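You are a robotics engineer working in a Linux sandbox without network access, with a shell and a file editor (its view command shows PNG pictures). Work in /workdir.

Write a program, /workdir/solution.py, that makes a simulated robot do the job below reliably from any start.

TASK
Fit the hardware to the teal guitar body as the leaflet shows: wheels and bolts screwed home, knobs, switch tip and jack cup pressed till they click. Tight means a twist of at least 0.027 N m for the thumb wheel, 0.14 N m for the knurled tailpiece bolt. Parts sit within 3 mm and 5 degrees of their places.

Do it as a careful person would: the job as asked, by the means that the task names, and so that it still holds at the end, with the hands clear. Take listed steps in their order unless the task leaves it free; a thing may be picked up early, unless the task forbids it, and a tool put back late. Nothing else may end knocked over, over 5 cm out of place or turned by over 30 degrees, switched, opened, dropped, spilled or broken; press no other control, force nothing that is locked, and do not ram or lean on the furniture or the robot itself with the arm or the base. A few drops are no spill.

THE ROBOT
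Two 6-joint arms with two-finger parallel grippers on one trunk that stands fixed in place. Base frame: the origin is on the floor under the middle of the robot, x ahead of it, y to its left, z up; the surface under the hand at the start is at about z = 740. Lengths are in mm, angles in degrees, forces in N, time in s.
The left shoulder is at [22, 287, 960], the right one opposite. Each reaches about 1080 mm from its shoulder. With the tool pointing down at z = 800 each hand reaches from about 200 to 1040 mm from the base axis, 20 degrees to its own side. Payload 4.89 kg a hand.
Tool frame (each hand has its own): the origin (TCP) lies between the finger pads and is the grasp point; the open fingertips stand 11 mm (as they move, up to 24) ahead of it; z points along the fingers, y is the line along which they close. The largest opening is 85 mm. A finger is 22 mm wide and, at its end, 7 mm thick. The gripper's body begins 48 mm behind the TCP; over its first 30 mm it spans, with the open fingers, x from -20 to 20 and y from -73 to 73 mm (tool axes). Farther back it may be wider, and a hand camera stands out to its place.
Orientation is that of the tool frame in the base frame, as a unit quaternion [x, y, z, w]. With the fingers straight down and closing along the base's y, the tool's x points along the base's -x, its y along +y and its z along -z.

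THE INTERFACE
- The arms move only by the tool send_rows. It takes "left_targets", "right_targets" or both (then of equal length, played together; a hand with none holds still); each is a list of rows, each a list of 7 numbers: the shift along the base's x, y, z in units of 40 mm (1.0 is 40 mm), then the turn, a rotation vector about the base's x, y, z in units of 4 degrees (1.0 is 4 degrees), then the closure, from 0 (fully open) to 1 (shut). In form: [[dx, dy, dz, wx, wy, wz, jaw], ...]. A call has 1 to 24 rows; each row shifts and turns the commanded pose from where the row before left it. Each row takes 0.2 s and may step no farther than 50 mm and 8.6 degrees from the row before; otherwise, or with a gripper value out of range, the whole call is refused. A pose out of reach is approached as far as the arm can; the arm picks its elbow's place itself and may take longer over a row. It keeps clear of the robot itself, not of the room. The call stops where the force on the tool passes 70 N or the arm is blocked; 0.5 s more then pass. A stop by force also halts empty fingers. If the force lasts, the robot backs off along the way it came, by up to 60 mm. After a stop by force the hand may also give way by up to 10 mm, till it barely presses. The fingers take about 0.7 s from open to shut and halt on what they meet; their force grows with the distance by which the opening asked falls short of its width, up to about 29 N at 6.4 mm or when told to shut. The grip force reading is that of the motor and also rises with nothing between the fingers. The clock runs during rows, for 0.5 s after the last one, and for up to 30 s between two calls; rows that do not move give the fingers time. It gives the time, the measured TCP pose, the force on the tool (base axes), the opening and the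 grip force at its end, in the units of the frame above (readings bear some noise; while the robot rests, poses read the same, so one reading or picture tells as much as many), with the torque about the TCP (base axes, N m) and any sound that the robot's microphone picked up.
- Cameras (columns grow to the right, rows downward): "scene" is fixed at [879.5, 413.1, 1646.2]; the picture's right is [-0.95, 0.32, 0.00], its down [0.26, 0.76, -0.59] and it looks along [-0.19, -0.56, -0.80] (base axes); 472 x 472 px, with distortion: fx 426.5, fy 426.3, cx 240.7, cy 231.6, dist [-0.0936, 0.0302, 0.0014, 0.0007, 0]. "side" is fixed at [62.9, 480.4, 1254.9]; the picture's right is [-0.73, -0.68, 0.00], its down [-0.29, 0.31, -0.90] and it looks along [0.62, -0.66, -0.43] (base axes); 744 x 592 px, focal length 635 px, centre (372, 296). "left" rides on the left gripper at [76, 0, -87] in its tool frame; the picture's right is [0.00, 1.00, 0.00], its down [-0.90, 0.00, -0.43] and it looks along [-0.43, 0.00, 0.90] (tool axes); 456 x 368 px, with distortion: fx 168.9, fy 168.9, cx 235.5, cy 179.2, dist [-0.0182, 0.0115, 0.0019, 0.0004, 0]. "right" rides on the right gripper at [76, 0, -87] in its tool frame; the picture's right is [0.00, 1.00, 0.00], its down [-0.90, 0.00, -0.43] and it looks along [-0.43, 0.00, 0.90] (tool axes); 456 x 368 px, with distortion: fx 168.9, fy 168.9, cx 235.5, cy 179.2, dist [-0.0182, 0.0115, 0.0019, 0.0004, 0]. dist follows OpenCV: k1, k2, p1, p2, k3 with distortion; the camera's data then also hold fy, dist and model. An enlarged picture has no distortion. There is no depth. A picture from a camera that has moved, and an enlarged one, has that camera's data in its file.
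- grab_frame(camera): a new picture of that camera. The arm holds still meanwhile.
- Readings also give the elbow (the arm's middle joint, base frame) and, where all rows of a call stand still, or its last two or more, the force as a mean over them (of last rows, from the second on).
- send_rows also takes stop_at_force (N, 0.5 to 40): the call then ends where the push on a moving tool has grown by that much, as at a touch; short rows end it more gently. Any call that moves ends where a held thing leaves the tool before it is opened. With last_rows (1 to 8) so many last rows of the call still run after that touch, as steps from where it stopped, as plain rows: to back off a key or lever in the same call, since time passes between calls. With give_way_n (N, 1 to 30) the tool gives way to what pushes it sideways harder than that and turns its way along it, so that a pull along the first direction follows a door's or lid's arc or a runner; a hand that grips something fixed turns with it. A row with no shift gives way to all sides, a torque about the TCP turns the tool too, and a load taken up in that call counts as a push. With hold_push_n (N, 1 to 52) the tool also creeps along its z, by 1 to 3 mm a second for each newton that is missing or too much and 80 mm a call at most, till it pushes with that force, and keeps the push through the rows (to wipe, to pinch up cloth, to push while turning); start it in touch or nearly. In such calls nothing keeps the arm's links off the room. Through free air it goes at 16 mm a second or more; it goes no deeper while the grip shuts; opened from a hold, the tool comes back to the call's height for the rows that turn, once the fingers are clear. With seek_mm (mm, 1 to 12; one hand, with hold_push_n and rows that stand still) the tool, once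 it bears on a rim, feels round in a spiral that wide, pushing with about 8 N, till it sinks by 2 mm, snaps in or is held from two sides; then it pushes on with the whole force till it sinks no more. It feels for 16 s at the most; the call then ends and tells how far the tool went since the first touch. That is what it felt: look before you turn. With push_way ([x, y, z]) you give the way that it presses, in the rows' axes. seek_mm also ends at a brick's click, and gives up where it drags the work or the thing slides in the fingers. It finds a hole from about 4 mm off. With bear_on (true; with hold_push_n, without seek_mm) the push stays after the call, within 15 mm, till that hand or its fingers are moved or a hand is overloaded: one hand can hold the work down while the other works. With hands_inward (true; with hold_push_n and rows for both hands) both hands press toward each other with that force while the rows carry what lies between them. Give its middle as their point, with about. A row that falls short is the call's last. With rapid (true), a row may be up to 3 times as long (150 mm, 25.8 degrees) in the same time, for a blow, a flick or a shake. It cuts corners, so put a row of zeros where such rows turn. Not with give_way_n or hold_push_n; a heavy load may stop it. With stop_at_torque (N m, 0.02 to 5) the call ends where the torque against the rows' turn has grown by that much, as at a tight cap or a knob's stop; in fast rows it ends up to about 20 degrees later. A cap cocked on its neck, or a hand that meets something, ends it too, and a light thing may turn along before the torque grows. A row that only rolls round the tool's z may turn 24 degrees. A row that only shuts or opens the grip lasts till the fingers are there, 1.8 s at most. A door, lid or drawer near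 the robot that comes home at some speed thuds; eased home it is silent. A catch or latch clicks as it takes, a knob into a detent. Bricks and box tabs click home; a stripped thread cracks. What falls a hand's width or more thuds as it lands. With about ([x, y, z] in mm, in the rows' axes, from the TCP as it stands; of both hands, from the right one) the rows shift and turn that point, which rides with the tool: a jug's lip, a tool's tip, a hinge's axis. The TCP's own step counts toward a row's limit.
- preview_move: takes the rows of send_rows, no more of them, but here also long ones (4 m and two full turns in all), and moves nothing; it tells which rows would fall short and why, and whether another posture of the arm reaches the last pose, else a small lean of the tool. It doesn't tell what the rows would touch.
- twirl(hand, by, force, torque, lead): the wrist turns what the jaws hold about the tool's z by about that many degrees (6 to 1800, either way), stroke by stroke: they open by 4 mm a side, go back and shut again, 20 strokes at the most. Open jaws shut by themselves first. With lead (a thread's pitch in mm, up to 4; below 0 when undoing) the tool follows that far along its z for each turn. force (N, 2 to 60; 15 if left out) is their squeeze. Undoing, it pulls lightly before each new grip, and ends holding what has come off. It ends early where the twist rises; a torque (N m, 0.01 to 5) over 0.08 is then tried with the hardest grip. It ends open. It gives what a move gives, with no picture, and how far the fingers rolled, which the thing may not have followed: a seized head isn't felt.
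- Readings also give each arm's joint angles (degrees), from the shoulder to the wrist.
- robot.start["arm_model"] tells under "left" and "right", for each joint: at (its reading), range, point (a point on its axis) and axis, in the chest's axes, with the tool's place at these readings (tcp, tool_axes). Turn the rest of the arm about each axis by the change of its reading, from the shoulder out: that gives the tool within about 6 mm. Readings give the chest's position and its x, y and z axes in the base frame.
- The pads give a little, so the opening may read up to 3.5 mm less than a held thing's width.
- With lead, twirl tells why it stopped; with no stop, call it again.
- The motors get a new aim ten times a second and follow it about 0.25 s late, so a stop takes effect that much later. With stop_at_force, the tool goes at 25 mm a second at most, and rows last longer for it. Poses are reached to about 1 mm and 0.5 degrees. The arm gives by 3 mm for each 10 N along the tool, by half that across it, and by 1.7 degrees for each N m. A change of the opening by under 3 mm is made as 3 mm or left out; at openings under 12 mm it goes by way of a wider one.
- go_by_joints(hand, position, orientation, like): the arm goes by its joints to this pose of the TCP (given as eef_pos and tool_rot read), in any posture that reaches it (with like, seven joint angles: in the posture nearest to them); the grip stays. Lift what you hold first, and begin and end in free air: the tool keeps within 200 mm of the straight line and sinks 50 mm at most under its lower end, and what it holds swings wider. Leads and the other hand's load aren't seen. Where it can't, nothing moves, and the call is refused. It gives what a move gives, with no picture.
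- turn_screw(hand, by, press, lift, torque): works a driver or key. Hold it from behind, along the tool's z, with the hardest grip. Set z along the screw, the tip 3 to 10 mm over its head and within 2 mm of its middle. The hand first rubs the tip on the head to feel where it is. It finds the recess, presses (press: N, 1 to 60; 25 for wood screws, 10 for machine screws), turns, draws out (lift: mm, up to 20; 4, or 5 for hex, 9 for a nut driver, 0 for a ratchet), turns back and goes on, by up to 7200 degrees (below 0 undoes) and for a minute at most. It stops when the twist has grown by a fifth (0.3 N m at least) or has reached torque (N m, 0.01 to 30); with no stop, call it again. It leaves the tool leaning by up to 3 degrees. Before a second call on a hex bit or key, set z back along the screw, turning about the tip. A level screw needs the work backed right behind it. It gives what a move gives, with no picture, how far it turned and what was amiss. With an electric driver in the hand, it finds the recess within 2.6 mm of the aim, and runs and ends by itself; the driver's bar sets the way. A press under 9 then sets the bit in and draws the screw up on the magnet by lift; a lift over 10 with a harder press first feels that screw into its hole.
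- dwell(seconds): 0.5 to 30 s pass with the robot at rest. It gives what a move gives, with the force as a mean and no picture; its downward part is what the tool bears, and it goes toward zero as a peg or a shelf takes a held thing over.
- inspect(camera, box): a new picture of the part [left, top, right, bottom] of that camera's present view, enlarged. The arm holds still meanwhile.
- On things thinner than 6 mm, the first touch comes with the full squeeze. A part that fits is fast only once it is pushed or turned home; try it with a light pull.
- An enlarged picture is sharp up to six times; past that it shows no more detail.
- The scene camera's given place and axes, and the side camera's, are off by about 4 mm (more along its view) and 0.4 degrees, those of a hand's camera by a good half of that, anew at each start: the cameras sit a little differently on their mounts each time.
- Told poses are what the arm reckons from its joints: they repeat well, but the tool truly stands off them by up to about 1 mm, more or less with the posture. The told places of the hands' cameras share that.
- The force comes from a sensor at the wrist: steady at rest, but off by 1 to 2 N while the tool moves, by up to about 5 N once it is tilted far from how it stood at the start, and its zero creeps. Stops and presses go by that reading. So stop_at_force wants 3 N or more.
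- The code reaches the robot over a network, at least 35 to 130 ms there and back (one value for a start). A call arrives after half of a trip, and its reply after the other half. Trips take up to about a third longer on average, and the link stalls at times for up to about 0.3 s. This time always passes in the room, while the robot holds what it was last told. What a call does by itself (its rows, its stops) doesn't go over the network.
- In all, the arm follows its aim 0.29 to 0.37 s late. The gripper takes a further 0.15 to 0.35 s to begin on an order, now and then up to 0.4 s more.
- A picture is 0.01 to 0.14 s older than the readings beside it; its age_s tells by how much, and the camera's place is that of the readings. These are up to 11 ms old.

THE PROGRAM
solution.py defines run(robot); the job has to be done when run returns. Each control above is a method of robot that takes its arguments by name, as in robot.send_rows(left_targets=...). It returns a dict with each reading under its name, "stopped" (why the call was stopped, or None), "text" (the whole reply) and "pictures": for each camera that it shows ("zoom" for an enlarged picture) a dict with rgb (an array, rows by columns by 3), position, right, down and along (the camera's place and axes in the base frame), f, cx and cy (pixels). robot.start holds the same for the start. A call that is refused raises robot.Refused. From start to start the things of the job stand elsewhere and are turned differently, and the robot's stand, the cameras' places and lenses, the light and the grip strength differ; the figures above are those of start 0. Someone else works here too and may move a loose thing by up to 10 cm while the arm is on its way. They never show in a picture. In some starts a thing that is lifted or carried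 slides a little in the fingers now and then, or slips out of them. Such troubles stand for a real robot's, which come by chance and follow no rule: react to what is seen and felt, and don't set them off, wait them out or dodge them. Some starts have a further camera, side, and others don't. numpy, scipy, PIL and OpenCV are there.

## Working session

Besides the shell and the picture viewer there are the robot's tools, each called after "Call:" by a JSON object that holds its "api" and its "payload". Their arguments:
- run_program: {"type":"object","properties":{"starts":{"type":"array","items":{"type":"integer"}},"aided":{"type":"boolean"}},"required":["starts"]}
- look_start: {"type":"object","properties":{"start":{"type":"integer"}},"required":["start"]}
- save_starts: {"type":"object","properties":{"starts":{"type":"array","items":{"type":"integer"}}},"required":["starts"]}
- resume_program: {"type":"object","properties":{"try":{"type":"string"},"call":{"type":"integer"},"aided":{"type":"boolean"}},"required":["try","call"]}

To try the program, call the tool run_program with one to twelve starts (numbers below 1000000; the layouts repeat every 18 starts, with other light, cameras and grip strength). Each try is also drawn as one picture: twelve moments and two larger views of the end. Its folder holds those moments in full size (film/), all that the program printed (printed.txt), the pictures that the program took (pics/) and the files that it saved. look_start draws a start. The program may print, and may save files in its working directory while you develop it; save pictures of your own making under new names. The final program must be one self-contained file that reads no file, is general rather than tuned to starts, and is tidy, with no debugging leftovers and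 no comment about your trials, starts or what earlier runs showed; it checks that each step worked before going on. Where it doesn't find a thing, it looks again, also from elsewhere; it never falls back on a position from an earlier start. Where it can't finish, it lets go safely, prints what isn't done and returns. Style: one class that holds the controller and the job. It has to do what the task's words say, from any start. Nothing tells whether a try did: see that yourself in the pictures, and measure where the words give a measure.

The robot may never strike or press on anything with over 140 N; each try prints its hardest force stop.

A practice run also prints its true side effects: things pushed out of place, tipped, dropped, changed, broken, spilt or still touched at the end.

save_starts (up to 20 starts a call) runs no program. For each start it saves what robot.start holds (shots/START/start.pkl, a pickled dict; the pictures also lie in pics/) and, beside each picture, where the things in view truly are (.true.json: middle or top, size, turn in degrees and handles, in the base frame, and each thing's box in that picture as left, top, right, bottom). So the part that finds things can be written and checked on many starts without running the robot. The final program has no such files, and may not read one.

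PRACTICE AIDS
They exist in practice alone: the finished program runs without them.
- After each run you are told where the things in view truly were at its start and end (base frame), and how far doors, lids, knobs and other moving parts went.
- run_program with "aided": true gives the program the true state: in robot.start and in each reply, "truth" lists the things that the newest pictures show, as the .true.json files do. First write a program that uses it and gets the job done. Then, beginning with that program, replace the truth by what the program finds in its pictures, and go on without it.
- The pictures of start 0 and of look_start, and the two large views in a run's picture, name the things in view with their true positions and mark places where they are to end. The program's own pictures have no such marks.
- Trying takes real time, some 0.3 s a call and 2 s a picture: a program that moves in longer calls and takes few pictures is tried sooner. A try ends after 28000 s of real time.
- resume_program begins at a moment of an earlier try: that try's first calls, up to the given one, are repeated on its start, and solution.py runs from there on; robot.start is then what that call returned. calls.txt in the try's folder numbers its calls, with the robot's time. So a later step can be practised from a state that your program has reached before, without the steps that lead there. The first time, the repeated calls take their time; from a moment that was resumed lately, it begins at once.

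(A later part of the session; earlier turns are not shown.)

View /workdir/tmp/a.png

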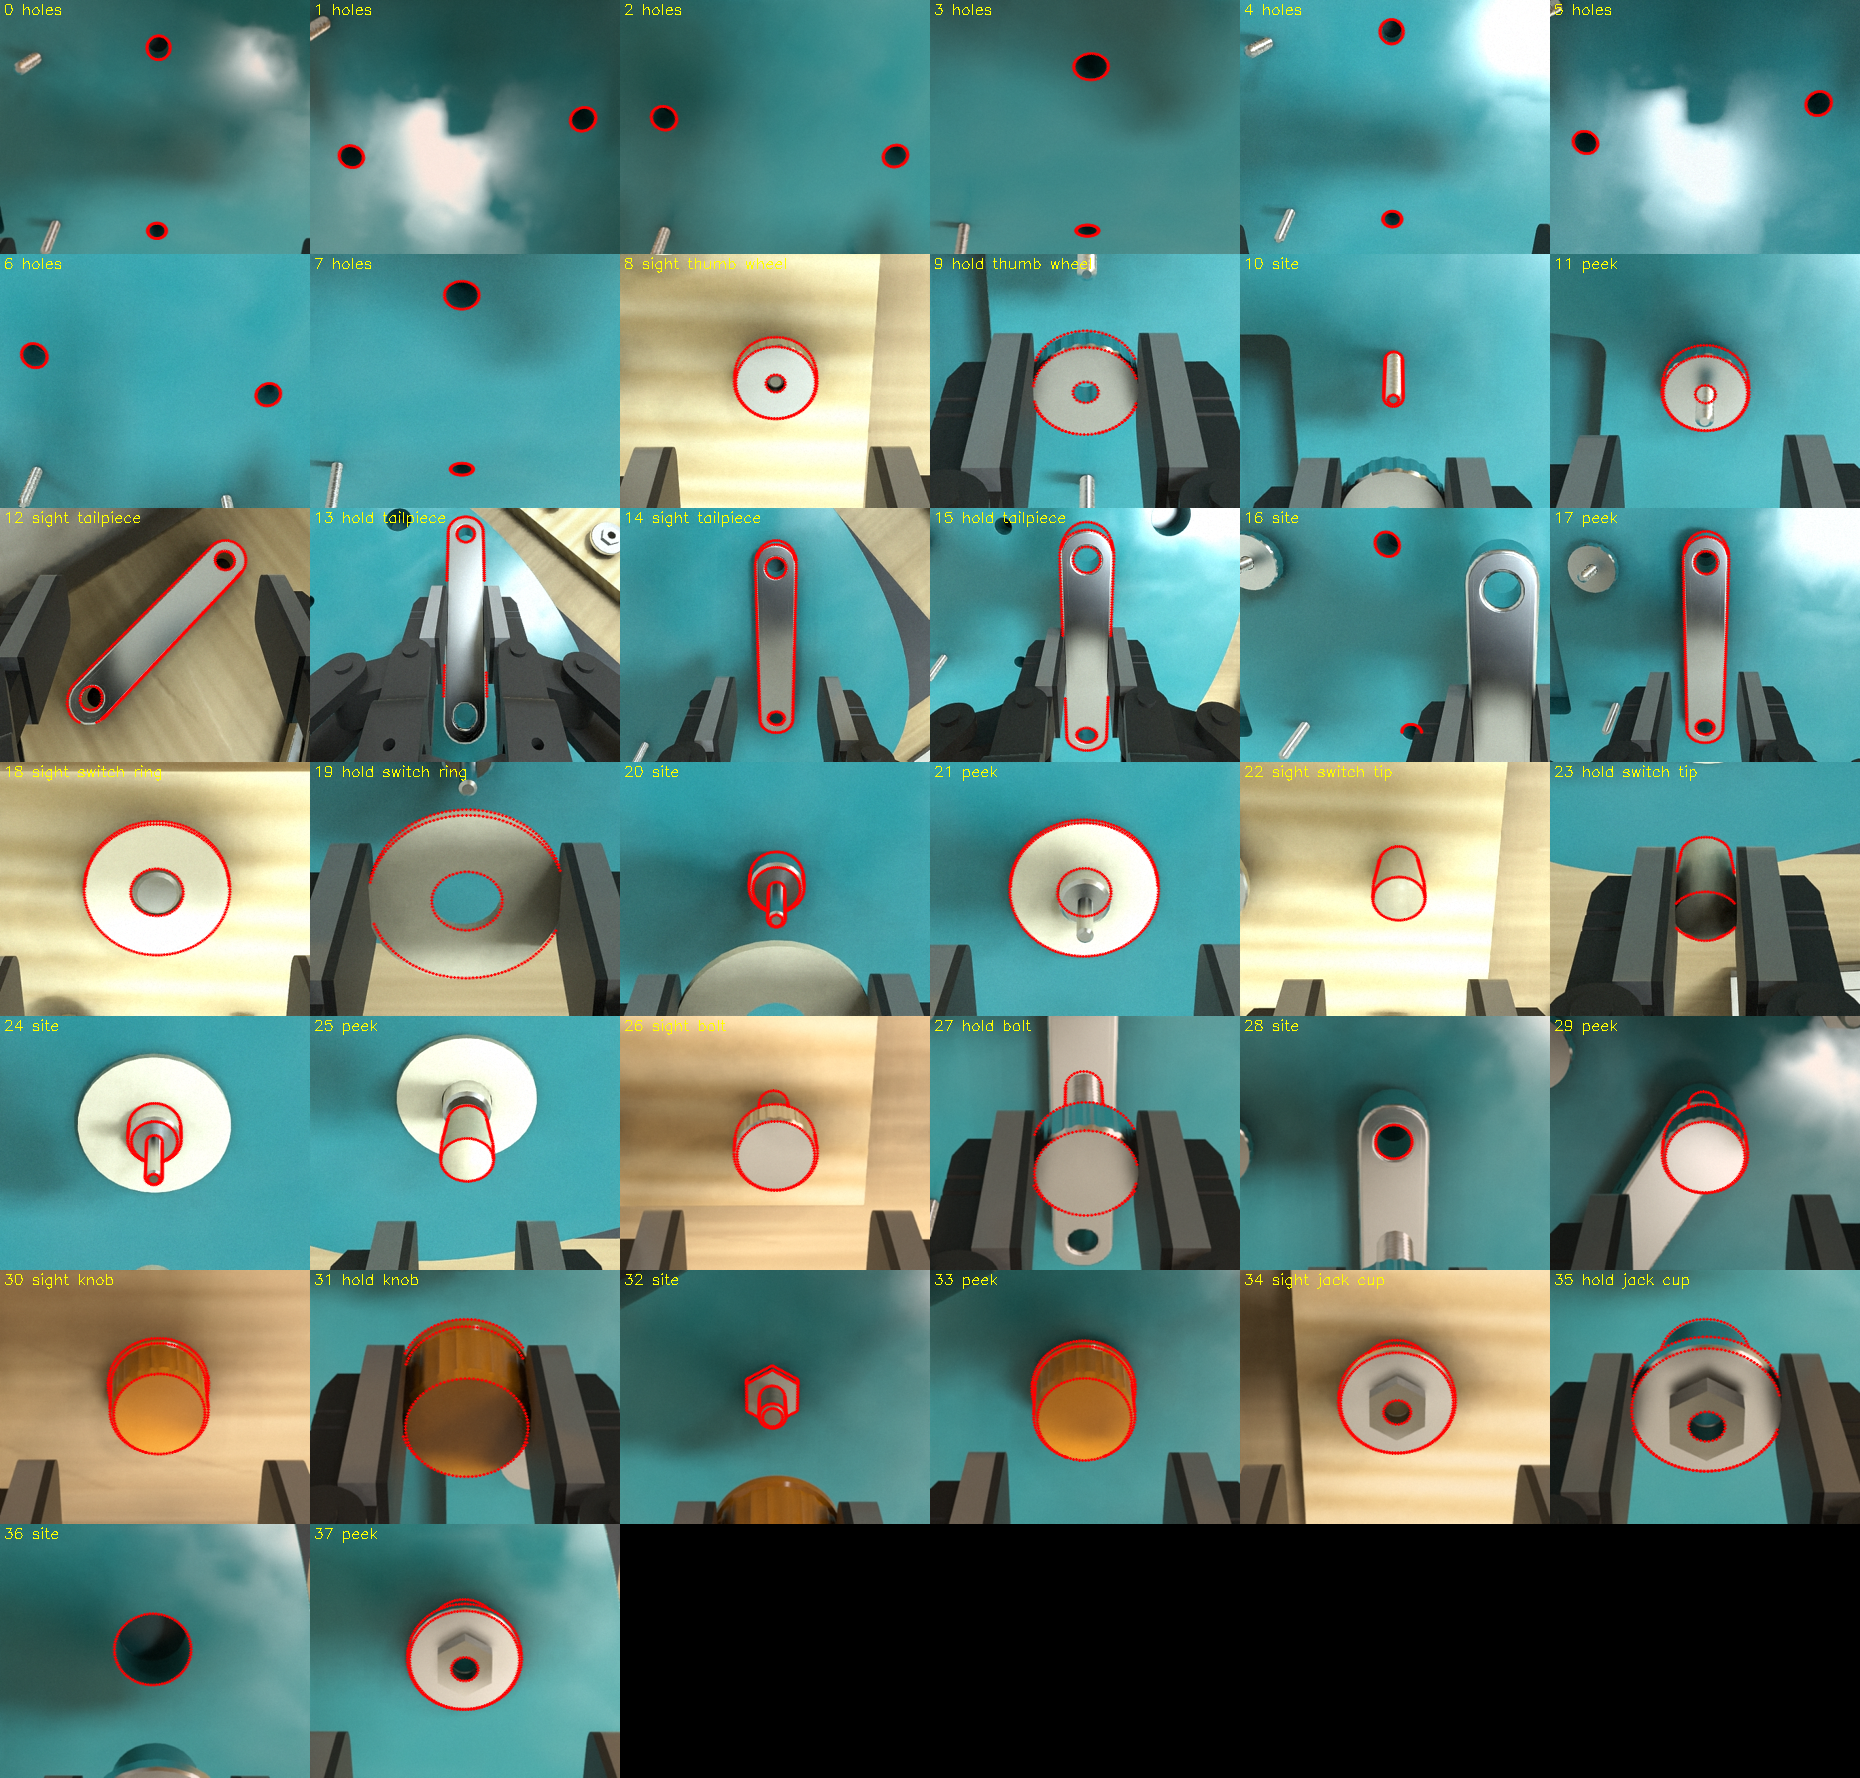

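```bash
cd /workdir && wc -l src/* tmp/*.py && cat src/10_geometry.py src/20_shapes.py
```

```text
  106 src/10_geometry.py
  104 src/20_shapes.py
  100 src/25_models.py
  156 src/30_vision.py
  243 src/40_motion.py
  190 src/50_handling.py
   38 tmp/base.py
   28 tmp/cal0.py
   24 tmp/cal1.py
   34 tmp/cal2.py
   21 tmp/cal3.py
   36 tmp/cal4.py
   29 tmp/collect.py
   56 tmp/dev.py
   34 tmp/exp1.py
   34 tmp/exp2.py
   68 tmp/exp3.py
   42 tmp/lib.py
   16 tmp/mont.py
    6 tmp/s1.py
    9 tmp/s2.py
   19 tmp/s3.py
   22 tmp/s4.py
   26 tmp/s5.py
    9 tmp/s6.py
    6 tmp/s7.py
    9 tmp/sheet.py
   15 tmp/shots.py
   28 tmp/vis0.py
   17 tmp/wall.py
 1525 total
"""Fits the hardware to the teal guitar body in the leaflet's order.

Lengths are mm and angles degrees. A pose is a 4 x 4 matrix in the base frame.
"""
import itertools
from types import SimpleNamespace

import cv2
import numpy as np
from scipy.optimize import least_squares
from scipy.spatial import ConvexHull
from scipy.spatial.transform import Rotation

UP = np.array([0.0, 0.0, 1.0])
inv = np.linalg.inv
norm = np.linalg.norm


# ---------------------------------------------------------------- geometry

def frame(place=(0, 0, 0), turn=(0, 0, 0)):
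    """Pose from a place and a rotation vector."""
    pose = np.eye(4)
    pose[:3, :3] = cv2.Rodrigues(np.radians(np.asarray(turn, float)))[0]
    pose[:3, 3] = place
    return pose


def upright(place, yaw=0.0):
    return frame(place, (0, 0, yaw))


def tool_pose(place, yaw=0.0, tilt=0.0):
    """Fingers down, closing level; a positive tilt lifts the hand's camera."""
    return upright(place, yaw) @ frame(turn=(0, 180 + tilt, 0))


def tool_angles(pose):
    """Yaw, tilt and sideways lean of a tool pose."""
    return Rotation.from_matrix(pose[:3, :3] @ np.diag([-1.0, 1.0, -1.0])).as_euler("ZYX", degrees=True)


def shifted(pose, shift):
    return frame(shift) @ pose


def raised(pose, height):
    return shifted(pose, UP * height)


def apply(pose, points):
    return np.asarray(points, float) @ pose[:3, :3].T + pose[:3, 3]


def turn_between(start, end):
    """Rotation vector, in base axes, that takes one pose's axes to another's."""
    return Rotation.from_matrix(end[:3, :3] @ start[:3, :3].T).as_rotvec(degrees=True)


def heading(vector):
    return np.degrees(np.arctan2(vector[1], vector[0]))


def lean(pose):
    return np.degrees(np.arccos(np.clip(pose[2, 2], -1, 1)))


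def wrap(angle, period=360):
    return (angle + period / 2) % period - period / 2


def unit(vectors):
    return vectors / np.maximum(norm(vectors, axis=-1, keepdims=True), 1e-9)


def arm_chain(model, angles):
    """Tool pose, joint points and joint axes, in the chest's axes, at these joint angles."""
    moved, points, axes = np.eye(4), [], []
    for point, axis, change in zip(model["point"], model["axis"], np.subtract(angles, model["at"])):
        points.append(apply(moved, point))
        axes.append(moved[:3, :3] @ axis)
        moved = moved @ frame(point, np.multiply(axis, change)) @ frame(np.negative(point))
    tool = frame(model["tcp"])
    tool[:3, :3] = np.transpose(model["tool_axes"])
    return moved @ tool, np.array(points), np.array(axes)


def arm_solve(model, target):
    """Joint angles and joint points for a tool pose in the chest's axes, or None."""
    angles = np.array(model["at"], float)
    low, high = np.transpose(model["range"])
    for _ in range(40):
        tool, points, axes = arm_chain(model, angles)
        error = np.r_[target[:3, 3] - tool[:3, 3], np.radians(turn_between(tool, target)) * 200]
        if norm(error) < 0.5:
            return angles, points
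        jacobian = np.c_[np.cross(axes, tool[:3, 3] - points), axes * 200].T
        step = np.degrees(np.linalg.solve(jacobian.T @ jacobian + 30 * np.eye(len(angles)), jacobian.T @ error))
        angles = np.clip(angles + step * min(1, 30 / abs(step).max()), low, high)
    return None


def facing(part, tool):
    """The part's pose, turned about its own axis so that the fingers close along its y."""
    across = part[:3, :3].T @ tool[:3, 1]
    return part @ upright((0, 0, 0), heading(across) - 90)


# ---------------------------------------------------------------- shapes

def outline(core, radius, spacing):
    """Points round a convex core (point, line or polygon) grown by a radius: (core points, normals)."""
    core = np.asarray(core, float)
    sides = np.roll(core, -1, axis=0) - core
    facing = np.arctan2(-sides[:, 0], sides[:, 1])
    bases, angles = [], []
    for k, corner in enumerate(core):
        sweep = (facing[k] - facing[k - 1]) % (2 * np.pi) or 2 * np.pi
        count = max(int(sweep * radius / spacing), int(sweep * 2.6)) if radius else 0
        angles += list(facing[k - 1] + sweep * (np.arange(count) + 0.5) / max(count, 1))
        bases += [corner] * count
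        count = int(norm(sides[k]) / spacing)
        angles += [facing[k]] * count
        bases += [corner + sides[k] * (i + 0.5) / count for i in range(count)]
    return np.array(bases), np.c_[np.cos(angles), np.sin(angles)]


def ring(core, radius, height, spacing):
    """Points and tangents of a level outline."""
    bases, normals = outline(core, radius, spacing)
    level = np.zeros(len(bases))
    return np.c_[bases + radius * normals, level + height], np.c_[-normals[:, 1], normals[:, 0], level]


def dot(x=0.0, y=0.0):
    return [(x, y)]


def box(half_x, half_y, x=0.0, y=0.0):
    return [(x + half_x, y + half_y), (x - half_x, y + half_y), (x - half_x, y - half_y), (x + half_x, y - half_y)]


def bar(half_length):
    return [(half_length, 0), (-half_length, 0)]


def hexagon(across, x=0.0, y=0.0):
    return [(x + across / 3 ** 0.5 * np.cos(a), y + across / 3 ** 0.5 * np.sin(a)) for a in np.arange(6) * np.pi / 3]


def hull(core, profile):
    """Half spaces of a convex solid."""
    around = np.exp(1j * np.arange(24) * np.pi / 12)
    points = [(x + r * a.real, y + r * a.imag, z) for x, y in core for r, z, *_ in profile for a in around]
    return np.unique(ConvexHull(points).equations.round(4), axis=0)


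def shape(solids, marks=(), spacing=0.7):
    """A thing's model.

    solids: (core, profile), a profile being (radius, height, is a crease) from the bottom up;
    marks: (core, radius, height) of holes and spots on its level faces.
    A ring that is no crease shows only where one of the two faces that meet in it is turned away.
    """
    rings = [(*ring(core, r, z, spacing), np.array([[0, 1], [0, -1]])) for core, r, z in marks]
    for core, profile in solids:
        faces = [(0, -1)] + [(z1 - z0, r0 - r1) for (r0, z0, _), (r1, z1, _) in zip(profile, profile[1:])] + [(0, 1)]
        for k, (r, z, crease) in enumerate(profile):
            rings.append((*ring(core, r, z, spacing), np.array([[0, 1], [0, -1]] if crease else faces[k:k + 2])))
    points, tangents = (np.vstack([entry[k] for entry in rings]) for k in (0, 1))
    slopes = np.concatenate([np.broadcast_to(faces, (len(found), 2, 2)) for found, _, faces in rings])
    normals = slopes[..., :1] * np.cross(tangents, UP)[:, None] + slopes[..., 1:] * UP
    return SimpleNamespace(solids=solids, spacing=spacing, hulls=[hull(*solid) for solid in solids],
                           points=points, tangents=tangents, normals=normals)


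def hidden(points, eye, planes, slack):
    """Which points a convex solid, shrunk by slack, hides from the eye."""
    at_point = points @ planes[:, :3].T + planes[:, 3] + slack
    change = eye @ planes[:, :3].T + planes[:, 3] + slack - at_point
    crossing = -at_point / np.where(abs(change) < 1e-9, 1e-9, change)
    enter = np.where(change <= -1e-9, crossing, 0).max(axis=1)
    leave = np.where(change > -1e-9, crossing, 1).min(axis=1)
    return enter < leave


def visible_edges(model, eye):
    """Points and tangents of the model's edges and contours as seen from the eye (its own frame)."""
    shows = np.einsum("nfk,nk->nf", model.normals, eye - model.points).prod(axis=1) < 0
    points, tangents = [model.points[shows]], [model.tangents[shows]]
    for core, profile in model.solids:
        for (r0, z0, _), (r1, z1, _) in zip(profile, profile[1:]):
            count = int(np.hypot(r1 - r0, z1 - z0) / model.spacing)
            if count < 2:
                continue
            for corner in np.asarray(core, float):
                to_eye = eye[:2] - corner
                cosine = (r0 + (r1 - r0) / (z1 - z0) * (eye[2] - z0)) / max(norm(to_eye), 1e-6)
                for side in (-1, 1) if abs(cosine) < 1 else ():
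                    angle = np.arctan2(to_eye[1], to_eye[0]) + side * np.arccos(cosine)
                    normal = np.array([np.cos(angle), np.sin(angle)])
                    if corner @ normal >= max(np.dot(core, normal)) - 1e-6:
                        low, high = np.r_[corner + r0 * normal, z0], np.r_[corner + r1 * normal, z1]
                        points.append(low + np.outer((np.arange(count) + 0.5) / count, high - low))
                        tangents.append(np.tile(unit(high - low), (count, 1)))
    points, tangents = np.vstack(points), np.vstack(tangents)
    seen = np.ones(len(points), bool)
    for planes in model.hulls:
        seen &= ~hidden(points, eye, planes, 0.05)
    return points[seen], tangents[seen]
```

```bash
cd /workdir && cat src/25_models.py src/30_vision.py
```

```text
def placed(planes, pose):
    """Half spaces of a solid that stands at this pose."""
    normals = planes[:, :3] @ pose[:3, :3].T
    return np.c_[normals, planes[:, 3] - normals @ pose[:3, 3]]


def hardware(name, solids, marks=(), spacing=0.7, long=False, **facts):
    model = shape(solids, marks, spacing)
    vars(model).update(facts, name=name, long=long, height=model.points[:, 2].max(),
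                       radius=norm(model.points[:, :2], axis=1).max())
    return model


def fingertip(opening):
    """How far the fingertips stand ahead of the TCP."""
    return np.interp(opening, (9, 25, 42, 64, 85), (24, 23.4, 21.7, 17.5, 10.5))


def grid(*axes):
    return np.stack(np.meshgrid(*axes), axis=-1).reshape(-1, len(axes))


def hand_points(width, opening):
    """Points of a hand whose fingers close from an opening to a width, in the tool frame."""
    tip = fingertip(width)
    half = np.vstack([
        grid(np.linspace(-11, 11, 9), np.linspace(width / 2 + 0.5, opening / 2 + 7, 5), tip - np.r_[0, 4, 9, 16, 25]),
        grid((-18, 0, 18), opening / 2 + np.r_[0, 10, 22], [tip - 35]),
        grid((-25, 0, 25), (0, 25, 50, 75), [-43]),
        grid((-70, -40, 45), (0, 40), (-72, -140, -210)),
        grid((60, 85, 110), (0, 20), (-70, -100, -130))])
    return np.vstack([half, half * (1, -1, 1)])


def finger_hulls(opening):
    """Half spaces of the two fingers and the palm, in the tool frame."""
    tip = fingertip(opening)
    pads = [hull(box(11, 3.7, 0, side * (opening / 2 + 3.7)), [(0.1, tip - 38), (0.1, tip)]) for side in (-1, 1)]
    links = [hull(box(18, 12, 0, side * (opening / 2 + 13)), [(0.1, -60), (0.1, tip - 36)]) for side in (-1, 1)]
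    return pads + links + [hull(box(22, 73), [(0.1, -80), (0.1, -45)])]


# ---------------------------------------------------------------- the job

# The fingers close on a part's width between the heights floor and hold. Over its site, the part's
# foot is first guided at the height entry, is let go at the height release and ends at the height seat.
PICKUP = hardware("pickup", [(box(38.5, 13.5), [(4, 0, 1), (4, 25.5, 0), (3.3, 27.3, 0), (1.5, 28, 0)])],
                  [(dot(x), 2.3, 28) for x in np.arange(-25, 26, 10)], 1.5, long=True,
                  width=35, floor=15, hold=25, entry=0, release=-13, seat=-17)
WHEEL = hardware("thumb wheel", [(dot(), [(9.9, 0, 1), (9.9, 4.5, 0), (9.5, 5, 1)])], [(dot(), 2.3, 5)],
                 width=20, floor=0.8, hold=4.5, entry=21, release=5, seat=0)
BRIDGE = hardware("bridge", [(bar(37.5), [(6.5, 0, 1), (6.5, 9.3, 1)]), (box(30, 2), [(0.3, 9.3, 0), (0.3, 13, 1)])],
                  [(dot(x), 2.5, 9.3) for x in (-37, 37)], 1.0, long=True,
                  width=13, floor=1.5, hold=9, entry=21, release=5, seat=5)
TAILPIECE = hardware("tailpiece", [(bar(42), [(9, 0, 1), (9, 13, 1)])], [(dot(x), 4.5, 13) for x in (-41, 41)], 1.0,
                     long=True, width=18, floor=2, hold=12, entry=0, release=0, seat=0)
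BOLT = hardware("bolt", [(dot(), [(3.95, 0, 1), (3.95, 22.8, 0)]), (dot(), [(9.95, 22.8, 1), (9.95, 30, 0), (9.2, 31, 1)])],
                width=20, floor=23.8, hold=30, entry=13, release=-5, seat=-10)
KNOB = hardware("knob", [(dot(), [(12.5, 0, 1), (12.5, 1.5, 0)]), (dot(), [(11.8, 1.5, 0), (11.4, 14.5, 0), (10.5, 16, 1)])],
                width=23.5, floor=4, hold=14, entry=14, release=3, seat=3)
RING = hardware("switch ring", [(dot(), [(17.5, 0, 1), (17.5, 2, 1)])], [(dot(), 6.3, 2)],
                width=35, floor=-2, hold=2, entry=7, release=3, seat=0)
TIP = hardware("switch tip", [(dot(), [(4.85, 0, 1), (6, 10.5, 0), (6, 15.8, 1), (3.9, 18, 0)])], [(dot(), 1.9, 0)], 0.5,
               width=12, floor=7, hold=14, entry=22, release=10, seat=10)
CUP = hardware("jack cup", [(dot(), [(9.15, 0, 1), (9.15, 15, 0)]), (dot(), [(14, 15, 1), (14, 17.4, 0), (13.45, 18, 1)])],
               [(dot(), 3.2, 22)], width=28, floor=13, hold=17.5, entry=0, release=-12, seat=-15)

# The body's frame lies on its top face, midway between the tailpiece holes; the neck is toward -y.
BODY_HEIGHT = 45
BODY_OUTLINE = [(116, -320), (99, -322), (54, -294), (-32, -298), (-50, -269), (-117, -267), (-131, -235), (-110, -129),
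                (-121, -98), (-156, -39), (-165, 10), (-150, 68), (-103, 105), (-25, 126), (62, 121), (119, 97), (148, 69),
                (164, 15), (149, -54), (122, -103), (114, -140), (143, -239), (144, -267)]
CAVITIES, POSTS, HOLES = [(0, -88), (0, -184)], [(-37, -46), (37, -46)], [(-41, 0), (41, 0)]
ORANGE_POTS, BLACK_POTS = [(-98, -66), (-125, -21)], [(-85, 12), (-112, 57)]
SWITCH, JACK = (83, -246), (-45, 82)

CAVITY = shape([], [(box(38.65, 13.65), 4.35, 0)], 1.0)
POST = shape([(dot(), [(2, 0, 1), (2, 20.1, 0), (1.1, 21, 1)])], spacing=0.4)
POT = shape([(hexagon(12), [(0, 0, 0), (0, 3, 1)]), (dot(), [(3, 3, 0), (3, 13.2, 1), (2.2, 14, 1)])], spacing=0.4)
LEVER = shape([(dot(), [(6, 0, 1), (6, 6.15, 0), (5.15, 7, 1)]), (dot(), [(1.75, 7, 0), (1.75, 21.5, 0), (1.25, 22, 1)])],
              spacing=0.4)
HOLE_PAIR = shape([], [(dot(*hole), 4.3, 0) for hole in HOLES], 0.5)
JACK_HOLE = shape([], [(dot(), 9.5, 0)])
POST_PAIR = shape([(dot(x), [(2, 6, 0), (2, 20.1, 0), (1.1, 21, 1)]) for x in (-37, 37)]
                  + [(dot(x), [(9.9, 0, 1), (9.9, 4.5, 0), (9.5, 5, 1)]) for x in (-37, 37)], spacing=0.6)
BODY = shape([], [(box(38.65, 13.65, *at), 4.35, 0) for at in CAVITIES] + [(dot(*at), 4.3, 0) for at in HOLES]
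             + [(dot(*JACK), 9.5, 0)], 1.5)
STUDS = [(at, POST) for at in POSTS] + [(at, POT) for at in ORANGE_POTS + BLACK_POTS] + [(SWITCH, LEVER)]

SPARE_PLACES = [(45, 62), (10, 72), (100, -10), (-20, -135)]

# The tray's frame lies in the middle of its top face. A peg is (place, radius, height).
TRAY_HEIGHT = 16
TRAY_PEGS = [((-80.5, 0), 8, 8), ((-80.5, 0), 6, 15), ((22.5, 25), 2, 10)] + [
    ((-32.5, y), r, top) for y in (-25, 25) for r, top in ((5, 8), (2, 16))]

COLOUR_WEIGHT = np.array([1.0, 1.5, 1.5])
EDGE_NOISE, EDGE_CLEAR = 0.5, 2.0


# ---------------------------------------------------------------- vision

def camera_pose(picture):
    pose = frame(picture["position"])
    pose[:3, :3] = Rotation.from_matrix(np.transpose([picture[axis] for axis in ("right", "down", "along")])).as_matrix()
    return pose


def make_view(picture, pose, screens=()):
    """A picture with its camera; screens are the half spaces of solids that hide things in it."""
    rgb, focal, centre = picture["rgb"], picture["f"], np.array([picture["cx"], picture["cy"]])
    if picture.get("dist") is not None:
        rgb = cv2.undistort(rgb, np.array([[focal, 0, centre[0]], [0, focal, centre[1]], [0, 0, 1]]), np.array(picture["dist"]))
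    lab = cv2.GaussianBlur(cv2.cvtColor(rgb.astype(np.float32) / 255, cv2.COLOR_RGB2Lab), (0, 0), 1.0)
    return SimpleNamespace(rgb=rgb, lab=lab, pose=pose, focal=focal, centre=centre, screens=list(screens),
                           size=np.array(rgb.shape[1::-1]), slopes=None)


def project(view, points):
    local = (np.asarray(points, float) - view.pose[:3, 3]) @ view.pose[:3, :3]
    return local[..., :2] / np.maximum(local[..., 2:], 1.0) * view.focal + view.centre


def on_plane(view, pixels, height):
    """Where the rays of these pixels meet a level plane."""
    flat = (np.asarray(pixels, float) - view.centre) / view.focal
    rays = np.concatenate([flat, np.ones(flat.shape[:-1] + (1,))], axis=-1) @ view.pose[:3, :3].T
    return view.pose[:3, 3] + rays * (height - view.pose[2, 3]) / rays[..., 2:]


def sample(image, pixels):
    return cv2.remap(image, pixels.astype(np.float32), None, cv2.INTER_LINEAR, borderMode=cv2.BORDER_REPLICATE)


def in_sight(view, points):
    pixels = project(view, points)
    seen = np.all((pixels > 3) & (pixels < view.size - 4), axis=-1)
    for planes in view.screens:
        seen &= ~hidden(points, view.pose[:3, 3], planes, -0.6)
    return seen


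def edges_in_view(view, model, pose):
    """The model's edge points that the view shows, with their pixels and their normals there."""
    local, tangents = visible_edges(model, apply(inv(pose), view.pose[:3, 3]))
    seen = in_sight(view, apply(pose, local))
    local, tangents = local[seen], tangents[seen]
    pixels = project(view, apply(pose, local))
    along = unit(project(view, apply(pose, local + 0.01 * tangents)) - pixels)
    return local, pixels, np.c_[along[:, 1], -along[:, 0]]


def match_edges(view, pixels, normals, reach):
    """For each edge point, the offset (px) along its normal to the picture's edge, and how clear that is."""
    steps = np.arange(-reach - 1, reach + 1.01, 0.5)
    line = pixels[:, None] + normals[:, None] * steps[None, :, None]
    along = normals[:, None, ::-1] * (-1.5, 1.5)
    before, middle, after = (sample(view.lab, line + k * along) for k in (-1, 0, 1))
    profile = (before + middle + after) / 3
    slope = norm((profile[:, 2:] - profile[:, :-2]) * COLOUR_WEIGHT, axis=2)
    askew = norm((after - before) * COLOUR_WEIGHT, axis=2)[:, 2:-2] / 3
    left, peak, right, steps = slope[:, :-2], slope[:, 1:-1], slope[:, 2:], steps[2:-2]
    excess = np.maximum(peak - askew - EDGE_NOISE, 0)
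    clarity = np.where((peak >= left) & (peak > right), excess / (excess + EDGE_CLEAR), 0)
    best = np.arange(len(pixels)), np.argmax(clarity * np.exp(-0.7 * (steps / reach) ** 2), axis=1)
    bend = np.minimum(left[best] - 2 * peak[best] + right[best], -1e-6)
    return steps[best[1]] + np.clip(0.25 * (left[best] - right[best]) / bend, -0.5, 0.5), clarity[best]


def traced(view, model, pose):
    """The model's edge points, the pixels where they show, and the normals there, weighted by clarity."""
    points, pixels, normals = edges_in_view(view, model, pose)
    offsets, clarity = match_edges(view, pixels, normals, 2)
    return points, pixels + normals * offsets[:, None], normals * clarity[:, None]


def support(views, model, pose):
    """How well the pictures bear out the model's edges at this pose, from 0 to 1."""
    scores = []
    for view in views:
        _, pixels, normals = edges_in_view(view, model, pose)
        if len(pixels):
            offsets, clarity = match_edges(view, pixels, normals, 2)
            scores += list(np.minimum(clarity * 1.5, 1) * np.exp(-0.5 * (offsets / 1.3) ** 2))
    return np.sum(scores) / max(len(scores), 15)


def refine(views, model, pose, spread, reaches=(6, 4, 3, 2, 2)):
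    """Fits the model's edges to the pictures'. spread: the pose's play in its own six axes."""
    start, change = pose, np.zeros(6)
    free = np.flatnonzero(spread)
    prior = np.diag(1 / np.asarray(spread, float)[free] ** 2)
    for reach in reaches:
        rows, offsets, clarity = [], [], []
        for view in views:
            local, pixels, normals = edges_in_view(view, model, pose)
            if len(local):
                nudged = [start @ frame(*(change + 0.01 * np.eye(6)[k]).reshape(2, 3)) for k in free]
                rows.append(np.transpose([((project(view, apply(other, local)) - pixels) * normals).sum(axis=1) * 100
                                          for other in nudged]))
                for collected, found in zip((offsets, clarity), match_edges(view, pixels, normals, reach)):
                    collected.append(found)
        if not rows:
            break
        rows, offsets, clarity = np.vstack(rows), np.concatenate(offsets), np.concatenate(clarity)
        step = np.zeros(len(free))
        for _ in range(5):
            weights = 0.3 * clarity / (1 + ((offsets - rows @ step) / (0.35 * reach)) ** 2) ** 2
            step = np.linalg.solve(rows.T * weights @ rows + prior, rows.T * weights @ offsets - prior @ change[free])
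        change[free] += step
        pose = start @ frame(*change.reshape(2, 3))
    return pose


def edge_maps(view):
    """Clarity of the picture's edges for each of twelve directions."""
    if view.slopes is None:
        across, down = (cv2.Sobel(view.lab, cv2.CV_32F, *order, scale=1 / 8) * COLOUR_WEIGHT.astype(np.float32)
                        for order in ((1, 0), (0, 1)))
        slopes = [norm(across * np.float32(np.cos(a)) + down * np.float32(np.sin(a)), axis=2)
                  for a in np.arange(12) * np.pi / 12]
        excess = [np.maximum(slopes[k] - 1.5 * slopes[k - 6] - EDGE_NOISE, 0) for k in range(12)]
        view.slopes = np.array([cv2.dilate(e / (e + EDGE_CLEAR), np.ones((2, 2))) for e in excess])
    return view.slopes


def scan(view, model, poses, radius, keep=4):
    """The most promising of these poses when slid by up to radius in their level plane."""
    maps, found = edge_maps(view), []
    for pose in poses:
        _, pixels, normals = edges_in_view(view, model, pose)
        if len(pixels) < 15:
            continue
        thin = slice(None, None, len(pixels) // 160 + 1)
        bins = np.round(np.arctan2(normals[thin, 1], normals[thin, 0]) * 12 / np.pi).astype(int) % 12
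        middle = project(view, pose[:3, 3])
        span = int(radius * view.focal / norm(pose[:3, 3] - view.pose[:3, 3])) + 1
        score = np.zeros((2 * span + 1, 2 * span + 1), np.float32)
        for k, (u, v) in zip(bins, np.round(pixels[thin]).astype(int)):
            top, left = max(span - v, 0), max(span - u, 0)
            patch = maps[k, max(v - span, 0):v + span + 1, max(u - span, 0):u + span + 1]
            score[top:top + patch.shape[0], left:left + patch.shape[1]] += patch
        for _ in range(keep):
            v, u = np.unravel_index(score.argmax(), score.shape)
            place = on_plane(view, middle + (u - span, v - span), pose[2, 3])
            found.append((score[v, u] / len(bins), shifted(pose, place - pose[:3, 3])))
            cv2.circle(score, (int(u), int(v)), 4, 0, -1)
    return [pose for _, pose in sorted(found, key=lambda pair: -pair[0])[:keep]]


def locate(views, model, poses, radius, spread, keep=4):
    """Best fit near the given poses, as (pose, support)."""
    fits = [refine(views, model, pose, spread) for pose in scan(views[0], model, poses, radius, keep)]
    return max(((pose, support(views, model, pose)) for pose in fits), key=lambda fit: fit[1], default=(poses[0], 0.0))
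```

```bash
cd /workdir && cat src/40_motion.py
```

```text
# ---------------------------------------------------------------- the robot

HANDS = ("right", "left")
TABLE = 740.0
MAP_CORNER, MAP_SIZE = np.array([-200, -1200]), (2400, 1700)
LIFT = 45
HUBS = [(0, -90), (-60, 0), (-100, 150)]


class Trouble(Exception):
    """A step that did not work."""


def leg(start, end, stride=48):
    """Poses of an eased move, a row apart; the wrist never turns through its back."""
    first, last = tool_angles(start), tool_angles(end)
    rows = max(norm(end[:3, 3] - start[:3, 3]) / stride, norm(last - first) / 8.2)
    steps = np.linspace(0, 1, int(1.35 * rows) + 2)[1:]
    poses = []
    for share in 0.4 * steps + 0.3 * (1 - np.cos(np.pi * steps)):
        yaw, tilt, side = first + share * (last - first)
        poses.append(upright(start[:3, 3] + share * (end - start)[:3, 3], yaw) @ frame(turn=(0, tilt, 0))
                     @ frame(turn=(side, 0, 0)) @ frame(turn=(0, 180, 0)))
    return poses


def legs(way, stride=48):
    return [pose for start, end in zip(way, way[1:]) if not np.allclose(start, end, atol=0.01) for pose in leg(start, end, stride)]


def cells(points):
    return np.clip(np.round(np.asarray(points)[..., :2] - MAP_CORNER), 0, np.subtract(MAP_SIZE[::-1], 1)).astype(np.int32)


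def ground(terrain, points):
    at = cells(points)
    return terrain[at[..., 1], at[..., 0]]


class Fitter:
    """The controller and the job."""

    def __init__(self, robot):
        self.robot, self.state = robot, robot.start
        self.aim = {hand: self.pose(hand) for hand in HANDS}
        self.closure = dict.fromkeys(HANDS, 0.0)
        self.mount = {hand: inv(self.pose(hand)) @ camera_pose(robot.start["pictures"][hand]) for hand in HANDS}
        self.mount_error = dict.fromkeys(HANDS, frame())
        self.body = self.tray = self.leaflet = None
        self.table_end = -np.inf
        self.loose, self.fitted = [], []
        self.hand, self.held = None, None
        self.clicked = False
        self.solved = {}

    # ---- moving

    def pose(self, hand):
        pose = frame(self.state[hand + "_eef_pos"])
        pose[:3, :3] = Rotation.from_quat(self.state[hand + "_tool_rot"]).as_matrix()
        return pose

    def note(self, reply):
        self.state = reply
        self.clicked |= "click" in reply["text"]
        return reply["stopped"]

    def follow(self, hand, poses, still=0, **options):
        """Takes the tool through poses that lie a row apart; tells why it was stopped, if it was."""
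        poses = [self.aim[hand]] + poses + (poses or [self.aim[hand]])[-1:] * still
        rows = [[*map(float, np.r_[(b - a)[:3, 3] / 40, turn_between(a, b) / 4]), self.closure[hand]]
                for a, b in zip(poses, poses[1:])]
        for k in range(0, len(rows), 24):
            if self.note(self.robot.send_rows(**{hand + "_targets": rows[k:k + 24]}, **options)):
                self.aim[hand] = self.pose(hand)
                return self.state["stopped"]
        self.aim[hand] = poses[-1]
        return None

    def move(self, hand, *targets, stride=48, still=0):
        """A move in free air. The aim is kept in step with the readings, whose scatter is averaged out."""
        stopped = self.follow(hand, legs([self.aim[hand], *targets], stride), still)
        aim, pose = self.aim[hand], self.pose(hand)
        if still and norm((pose - aim)[:3, 3]) < 3:
            self.aim[hand] = frame((aim + 0.35 * (pose - aim))[:3, 3], 0.35 * turn_between(aim, pose)) @ shifted(aim, -aim[:3, 3])
        return stopped

    def rise(self, hand, height, stride=25, still=0):
        return self.move(hand, raised(self.aim[hand], height), stride=stride, still=still)

    def sink(self, hand, height, step, force):
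        """Lowers the TCP straight to a height; tells whether it met something on the way."""
        start = self.aim[hand]
        drop = start[2, 3] - height
        depths = np.linspace(0, drop, int(abs(drop) / step) + 2)[1:]
        met = self.follow(hand, [raised(start, -depth) for depth in depths], stop_at_force=force)
        if met and "as was asked" in met:
            self.aim[hand] = raised(start, self.pose(hand)[2, 3] - start[2, 3])
        return bool(met)

    def set_jaws(self, hand, opening):
        self.closure[hand] = float(np.clip(1 - opening / 85, 0, 1))
        self.follow(hand, [], still=1)
        return self.state[hand + "_width"]

    # ---- keeping clear

    def terrain(self, without=None):
        """Map, in cells of 1 mm, of the height of all that stands on the table."""
        columns = []
        if self.body is not None:
            columns.append((apply(self.body, np.c_[BODY_OUTLINE, np.zeros(len(BODY_OUTLINE))]), self.body[2, 3]))
            things = [(self.body @ frame((*at, 0)), model) for at, model in STUDS]
            things += [(part.pose, part.model) for part in self.loose + self.fitted if part is not without]
            for pose, model in things:
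                for core, profile in model.solids:
                    points = apply(pose, np.vstack([ring(core, r + 1, z, 3)[0] for r, z, _ in profile]))
                    columns.append((points[ConvexHull(points[:, :2]).vertices], points[:, 2].max()))
        terrain = np.full(MAP_SIZE, TABLE, np.float32)
        for corners, top in sorted(columns + self.furniture(), key=lambda column: column[1]):
            cv2.fillPoly(terrain, [cells(corners)], float(top))
        return terrain

    def furniture(self):
        """Outlines and heights of the tray, the leaflet and the walls."""
        def column(pose, core, top):
            return apply(pose, [(x, y, 0) for x, y in core]), top

        columns = []
        if self.tray is not None:
            columns.append(column(self.tray, box(108.5, 51), self.tray[2, 3]))
            columns += [column(self.tray, hexagon(2 * r + 2, *at), self.tray[2, 3] + top) for at, r, top in TRAY_PEGS]
        if self.leaflet is not None:
            columns += [column(self.leaflet, box(110 - x / 2, 222, 110 + x / 2), TABLE + 30 + 1.73 * (x + 15))
                        for x in range(-15, 150, 10)]
            columns.append(column(upright(self.leaflet[:3, 3]), box(300, 1000, 510), 2000))
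        if np.isfinite(self.table_end):
            columns.append(column(frame(), box(2000, 300, 0, self.table_end - 315), 2000))
        return columns

    def reaches(self, hand, pose):
        """Whether the arm gets there, well inside its limits and clear of the wall at the table's end."""
        key = hand, pose.round(2).tobytes()
        if key not in self.solved:
            self.solved[key] = arm_solve(self.robot.start["arm_model"][hand], shifted(pose, -np.array(self.state["chest position"])))
        if self.solved[key] is None:
            return False
        angles, points = self.solved[key]
        return (angles[3] > 18 and abs(angles[6]) < 168 and 25 < abs(angles[5]) < 155
                and points[3:, 1].min() > self.table_end + 68)

    def route(self, hand, target):
        """Corners of a clear way for the hand and what it holds, or None. Both ends are met from above."""
        start, width = self.aim[hand], self.state[hand + "_width"]
        terrain = cv2.dilate(self.terrain(self.held), np.ones((21, 21)))
        points = hand_points(width, max(width, 85 * (1 - self.closure[hand])))
        if self.held:
            points = np.vstack([points, apply(self.held.in_hand, self.held.model.points[::3])])

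        def high(pose, height):
            return raised(pose, max(height - apply(pose, points)[:, 2].min(), 0))

        def over(pose, place):
            return shifted(pose, (*(place - pose[:3, 3])[:2], 0))

        ways = [[high(start, z), high(target, z)] for z in (TABLE + 55, TABLE + 85, TABLE + 130)]
        for at in HUBS if self.body is not None else ():
            hub = apply(self.body, (*at, 0))
            ways += [[first, over(first, hub), over(last, hub), last] for first, last in ways[1:3]]
        for way in ways:
            swept = np.vstack([apply(pose, points) for pose in legs(way, 12) or way])
            if (swept[:, 2] > ground(terrain, swept) + 10).all() and all(self.reaches(hand, pose) for pose in legs(way)[1:]):
                return way + [target]
        return None

    def travel(self, hand, target):
        """Brings a hand to a pose in free air, after the other one has made room."""
        if hand != self.hand:
            self.park(HANDS[1 - HANDS.index(hand)])
            self.hand = hand
        way = self.route(hand, target)
        if way is None:
            raise Trouble("no clear way")
        if self.move(hand, *way, still=1):
            raise Trouble("the arm was stopped")

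    def park(self, hand):
        y = 420 if hand == "left" else max(-480, self.table_end + 220)
        home = tool_pose((480 if hand == "left" else 400, y, 1000))
        if norm((home - self.aim[hand])[:3, 3]) > 20:
            self.move(hand, *self.route(hand, home) or [raised(self.aim[hand], 100)])

    # ---- looking

    def look(self, hand, points, margin):
        """Enlarged picture of some points and a margin (mm) round them."""
        lens, tool = self.robot.start["pictures"][hand], self.pose(hand)
        local = apply(inv(tool @ self.mount[hand] @ self.mount_error[hand]), np.atleast_2d(points))
        low, high = ((local[:, :2] + side * margin) / local[:, 2:] * lens["f"] + (lens["cx"], lens["cy"]) for side in (-1, 1))
        size = np.array(lens["rgb"].shape[1::-1])
        extent = size * np.clip(((high.max(axis=0) - low.min(axis=0)) / size).max(), 1 / 6, 1) / 2
        middle = np.clip((high.max(axis=0) + low.min(axis=0)) / 2, extent, size - extent)
        picture = self.robot.inspect(camera=hand, box=[*map(float, np.r_[middle - extent, middle + extent])])["pictures"]["zoom"]
        camera = camera_pose(picture)
        camera[:3, 3] = tool[:3, 3] - camera[:3, :3] @ inv(self.mount[hand])[:3, 3]
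        screens = [placed(planes, tool) for planes in finger_hulls(self.state[hand + "_width"])]
        return make_view(picture, camera @ self.mount_error[hand], screens)

    def viewpoint(self, point, distance, yaw, tilt=0, slant=15):
        """Tool pose whose camera sees a point from a distance, slant degrees off the tool's z."""
        pose = tool_pose(point, yaw, tilt)
        ray = np.array([-np.sin(np.radians(slant)), 0, np.cos(np.radians(slant))])
        return pose @ frame(-ray * distance - self.mount["right"][:3, 3])

    def calibrate(self, hand):
        """Finds how the hand's camera really sits by seeing the tailpiece holes from several sides."""
        sightings = []
        for yaws, tilt in (((0, 20, -20), 0), ((80, 60, 40), 0), ((-80, -60, -40), 0), ((0, -30, -60), -30)):
            poses = [self.viewpoint(self.body[:3, 3], 165, yaw, tilt + more, 22) for more in (0, -15, -25) for yaw in yaws]
            pose = next((pose for pose in poses if self.reaches(hand, pose)), None)
            if pose is not None:
                self.travel(hand, pose)
                view = self.look(hand, apply(self.body, HOLE_PAIR.points), 10)
                found, score = locate([view], HOLE_PAIR, [self.body], 10, (5, 5, 4, 0, 0, 2))
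                self.debug('holes', (found - self.body)[:3, 3], score, view=view, fits=[(HOLE_PAIR, found)])
                if score > 0.5:
                    sightings.append((view, *traced(view, HOLE_PAIR, found)))
        if len(sightings) < 3:
            raise Trouble("the tailpiece holes are not to be seen")

        def misfit(x):
            errors = [x[:6] / (2, 2, 3, 0.2, 0.2, 0.2), [x[8] / 0.5]]
            for view, points, pixels, normals in sightings:
                moved = SimpleNamespace(**{**vars(view), "pose": view.pose @ frame(x[:3], x[3:6])})
                errors.append(((project(moved, apply(self.body @ upright(x[6:9], x[9]), points)) - pixels) * normals).sum(axis=1))
            return np.concatenate(errors)

        x = least_squares(misfit, np.zeros(10), loss="soft_l1").x
        self.mount_error[hand] = self.mount_error[hand] @ frame(x[:3], x[3:6])
        self.body = self.body @ upright((*x[6:8], 0), x[9])
        self.debug("calibrate", hand, len(sightings), x, np.std(misfit(x)))
```

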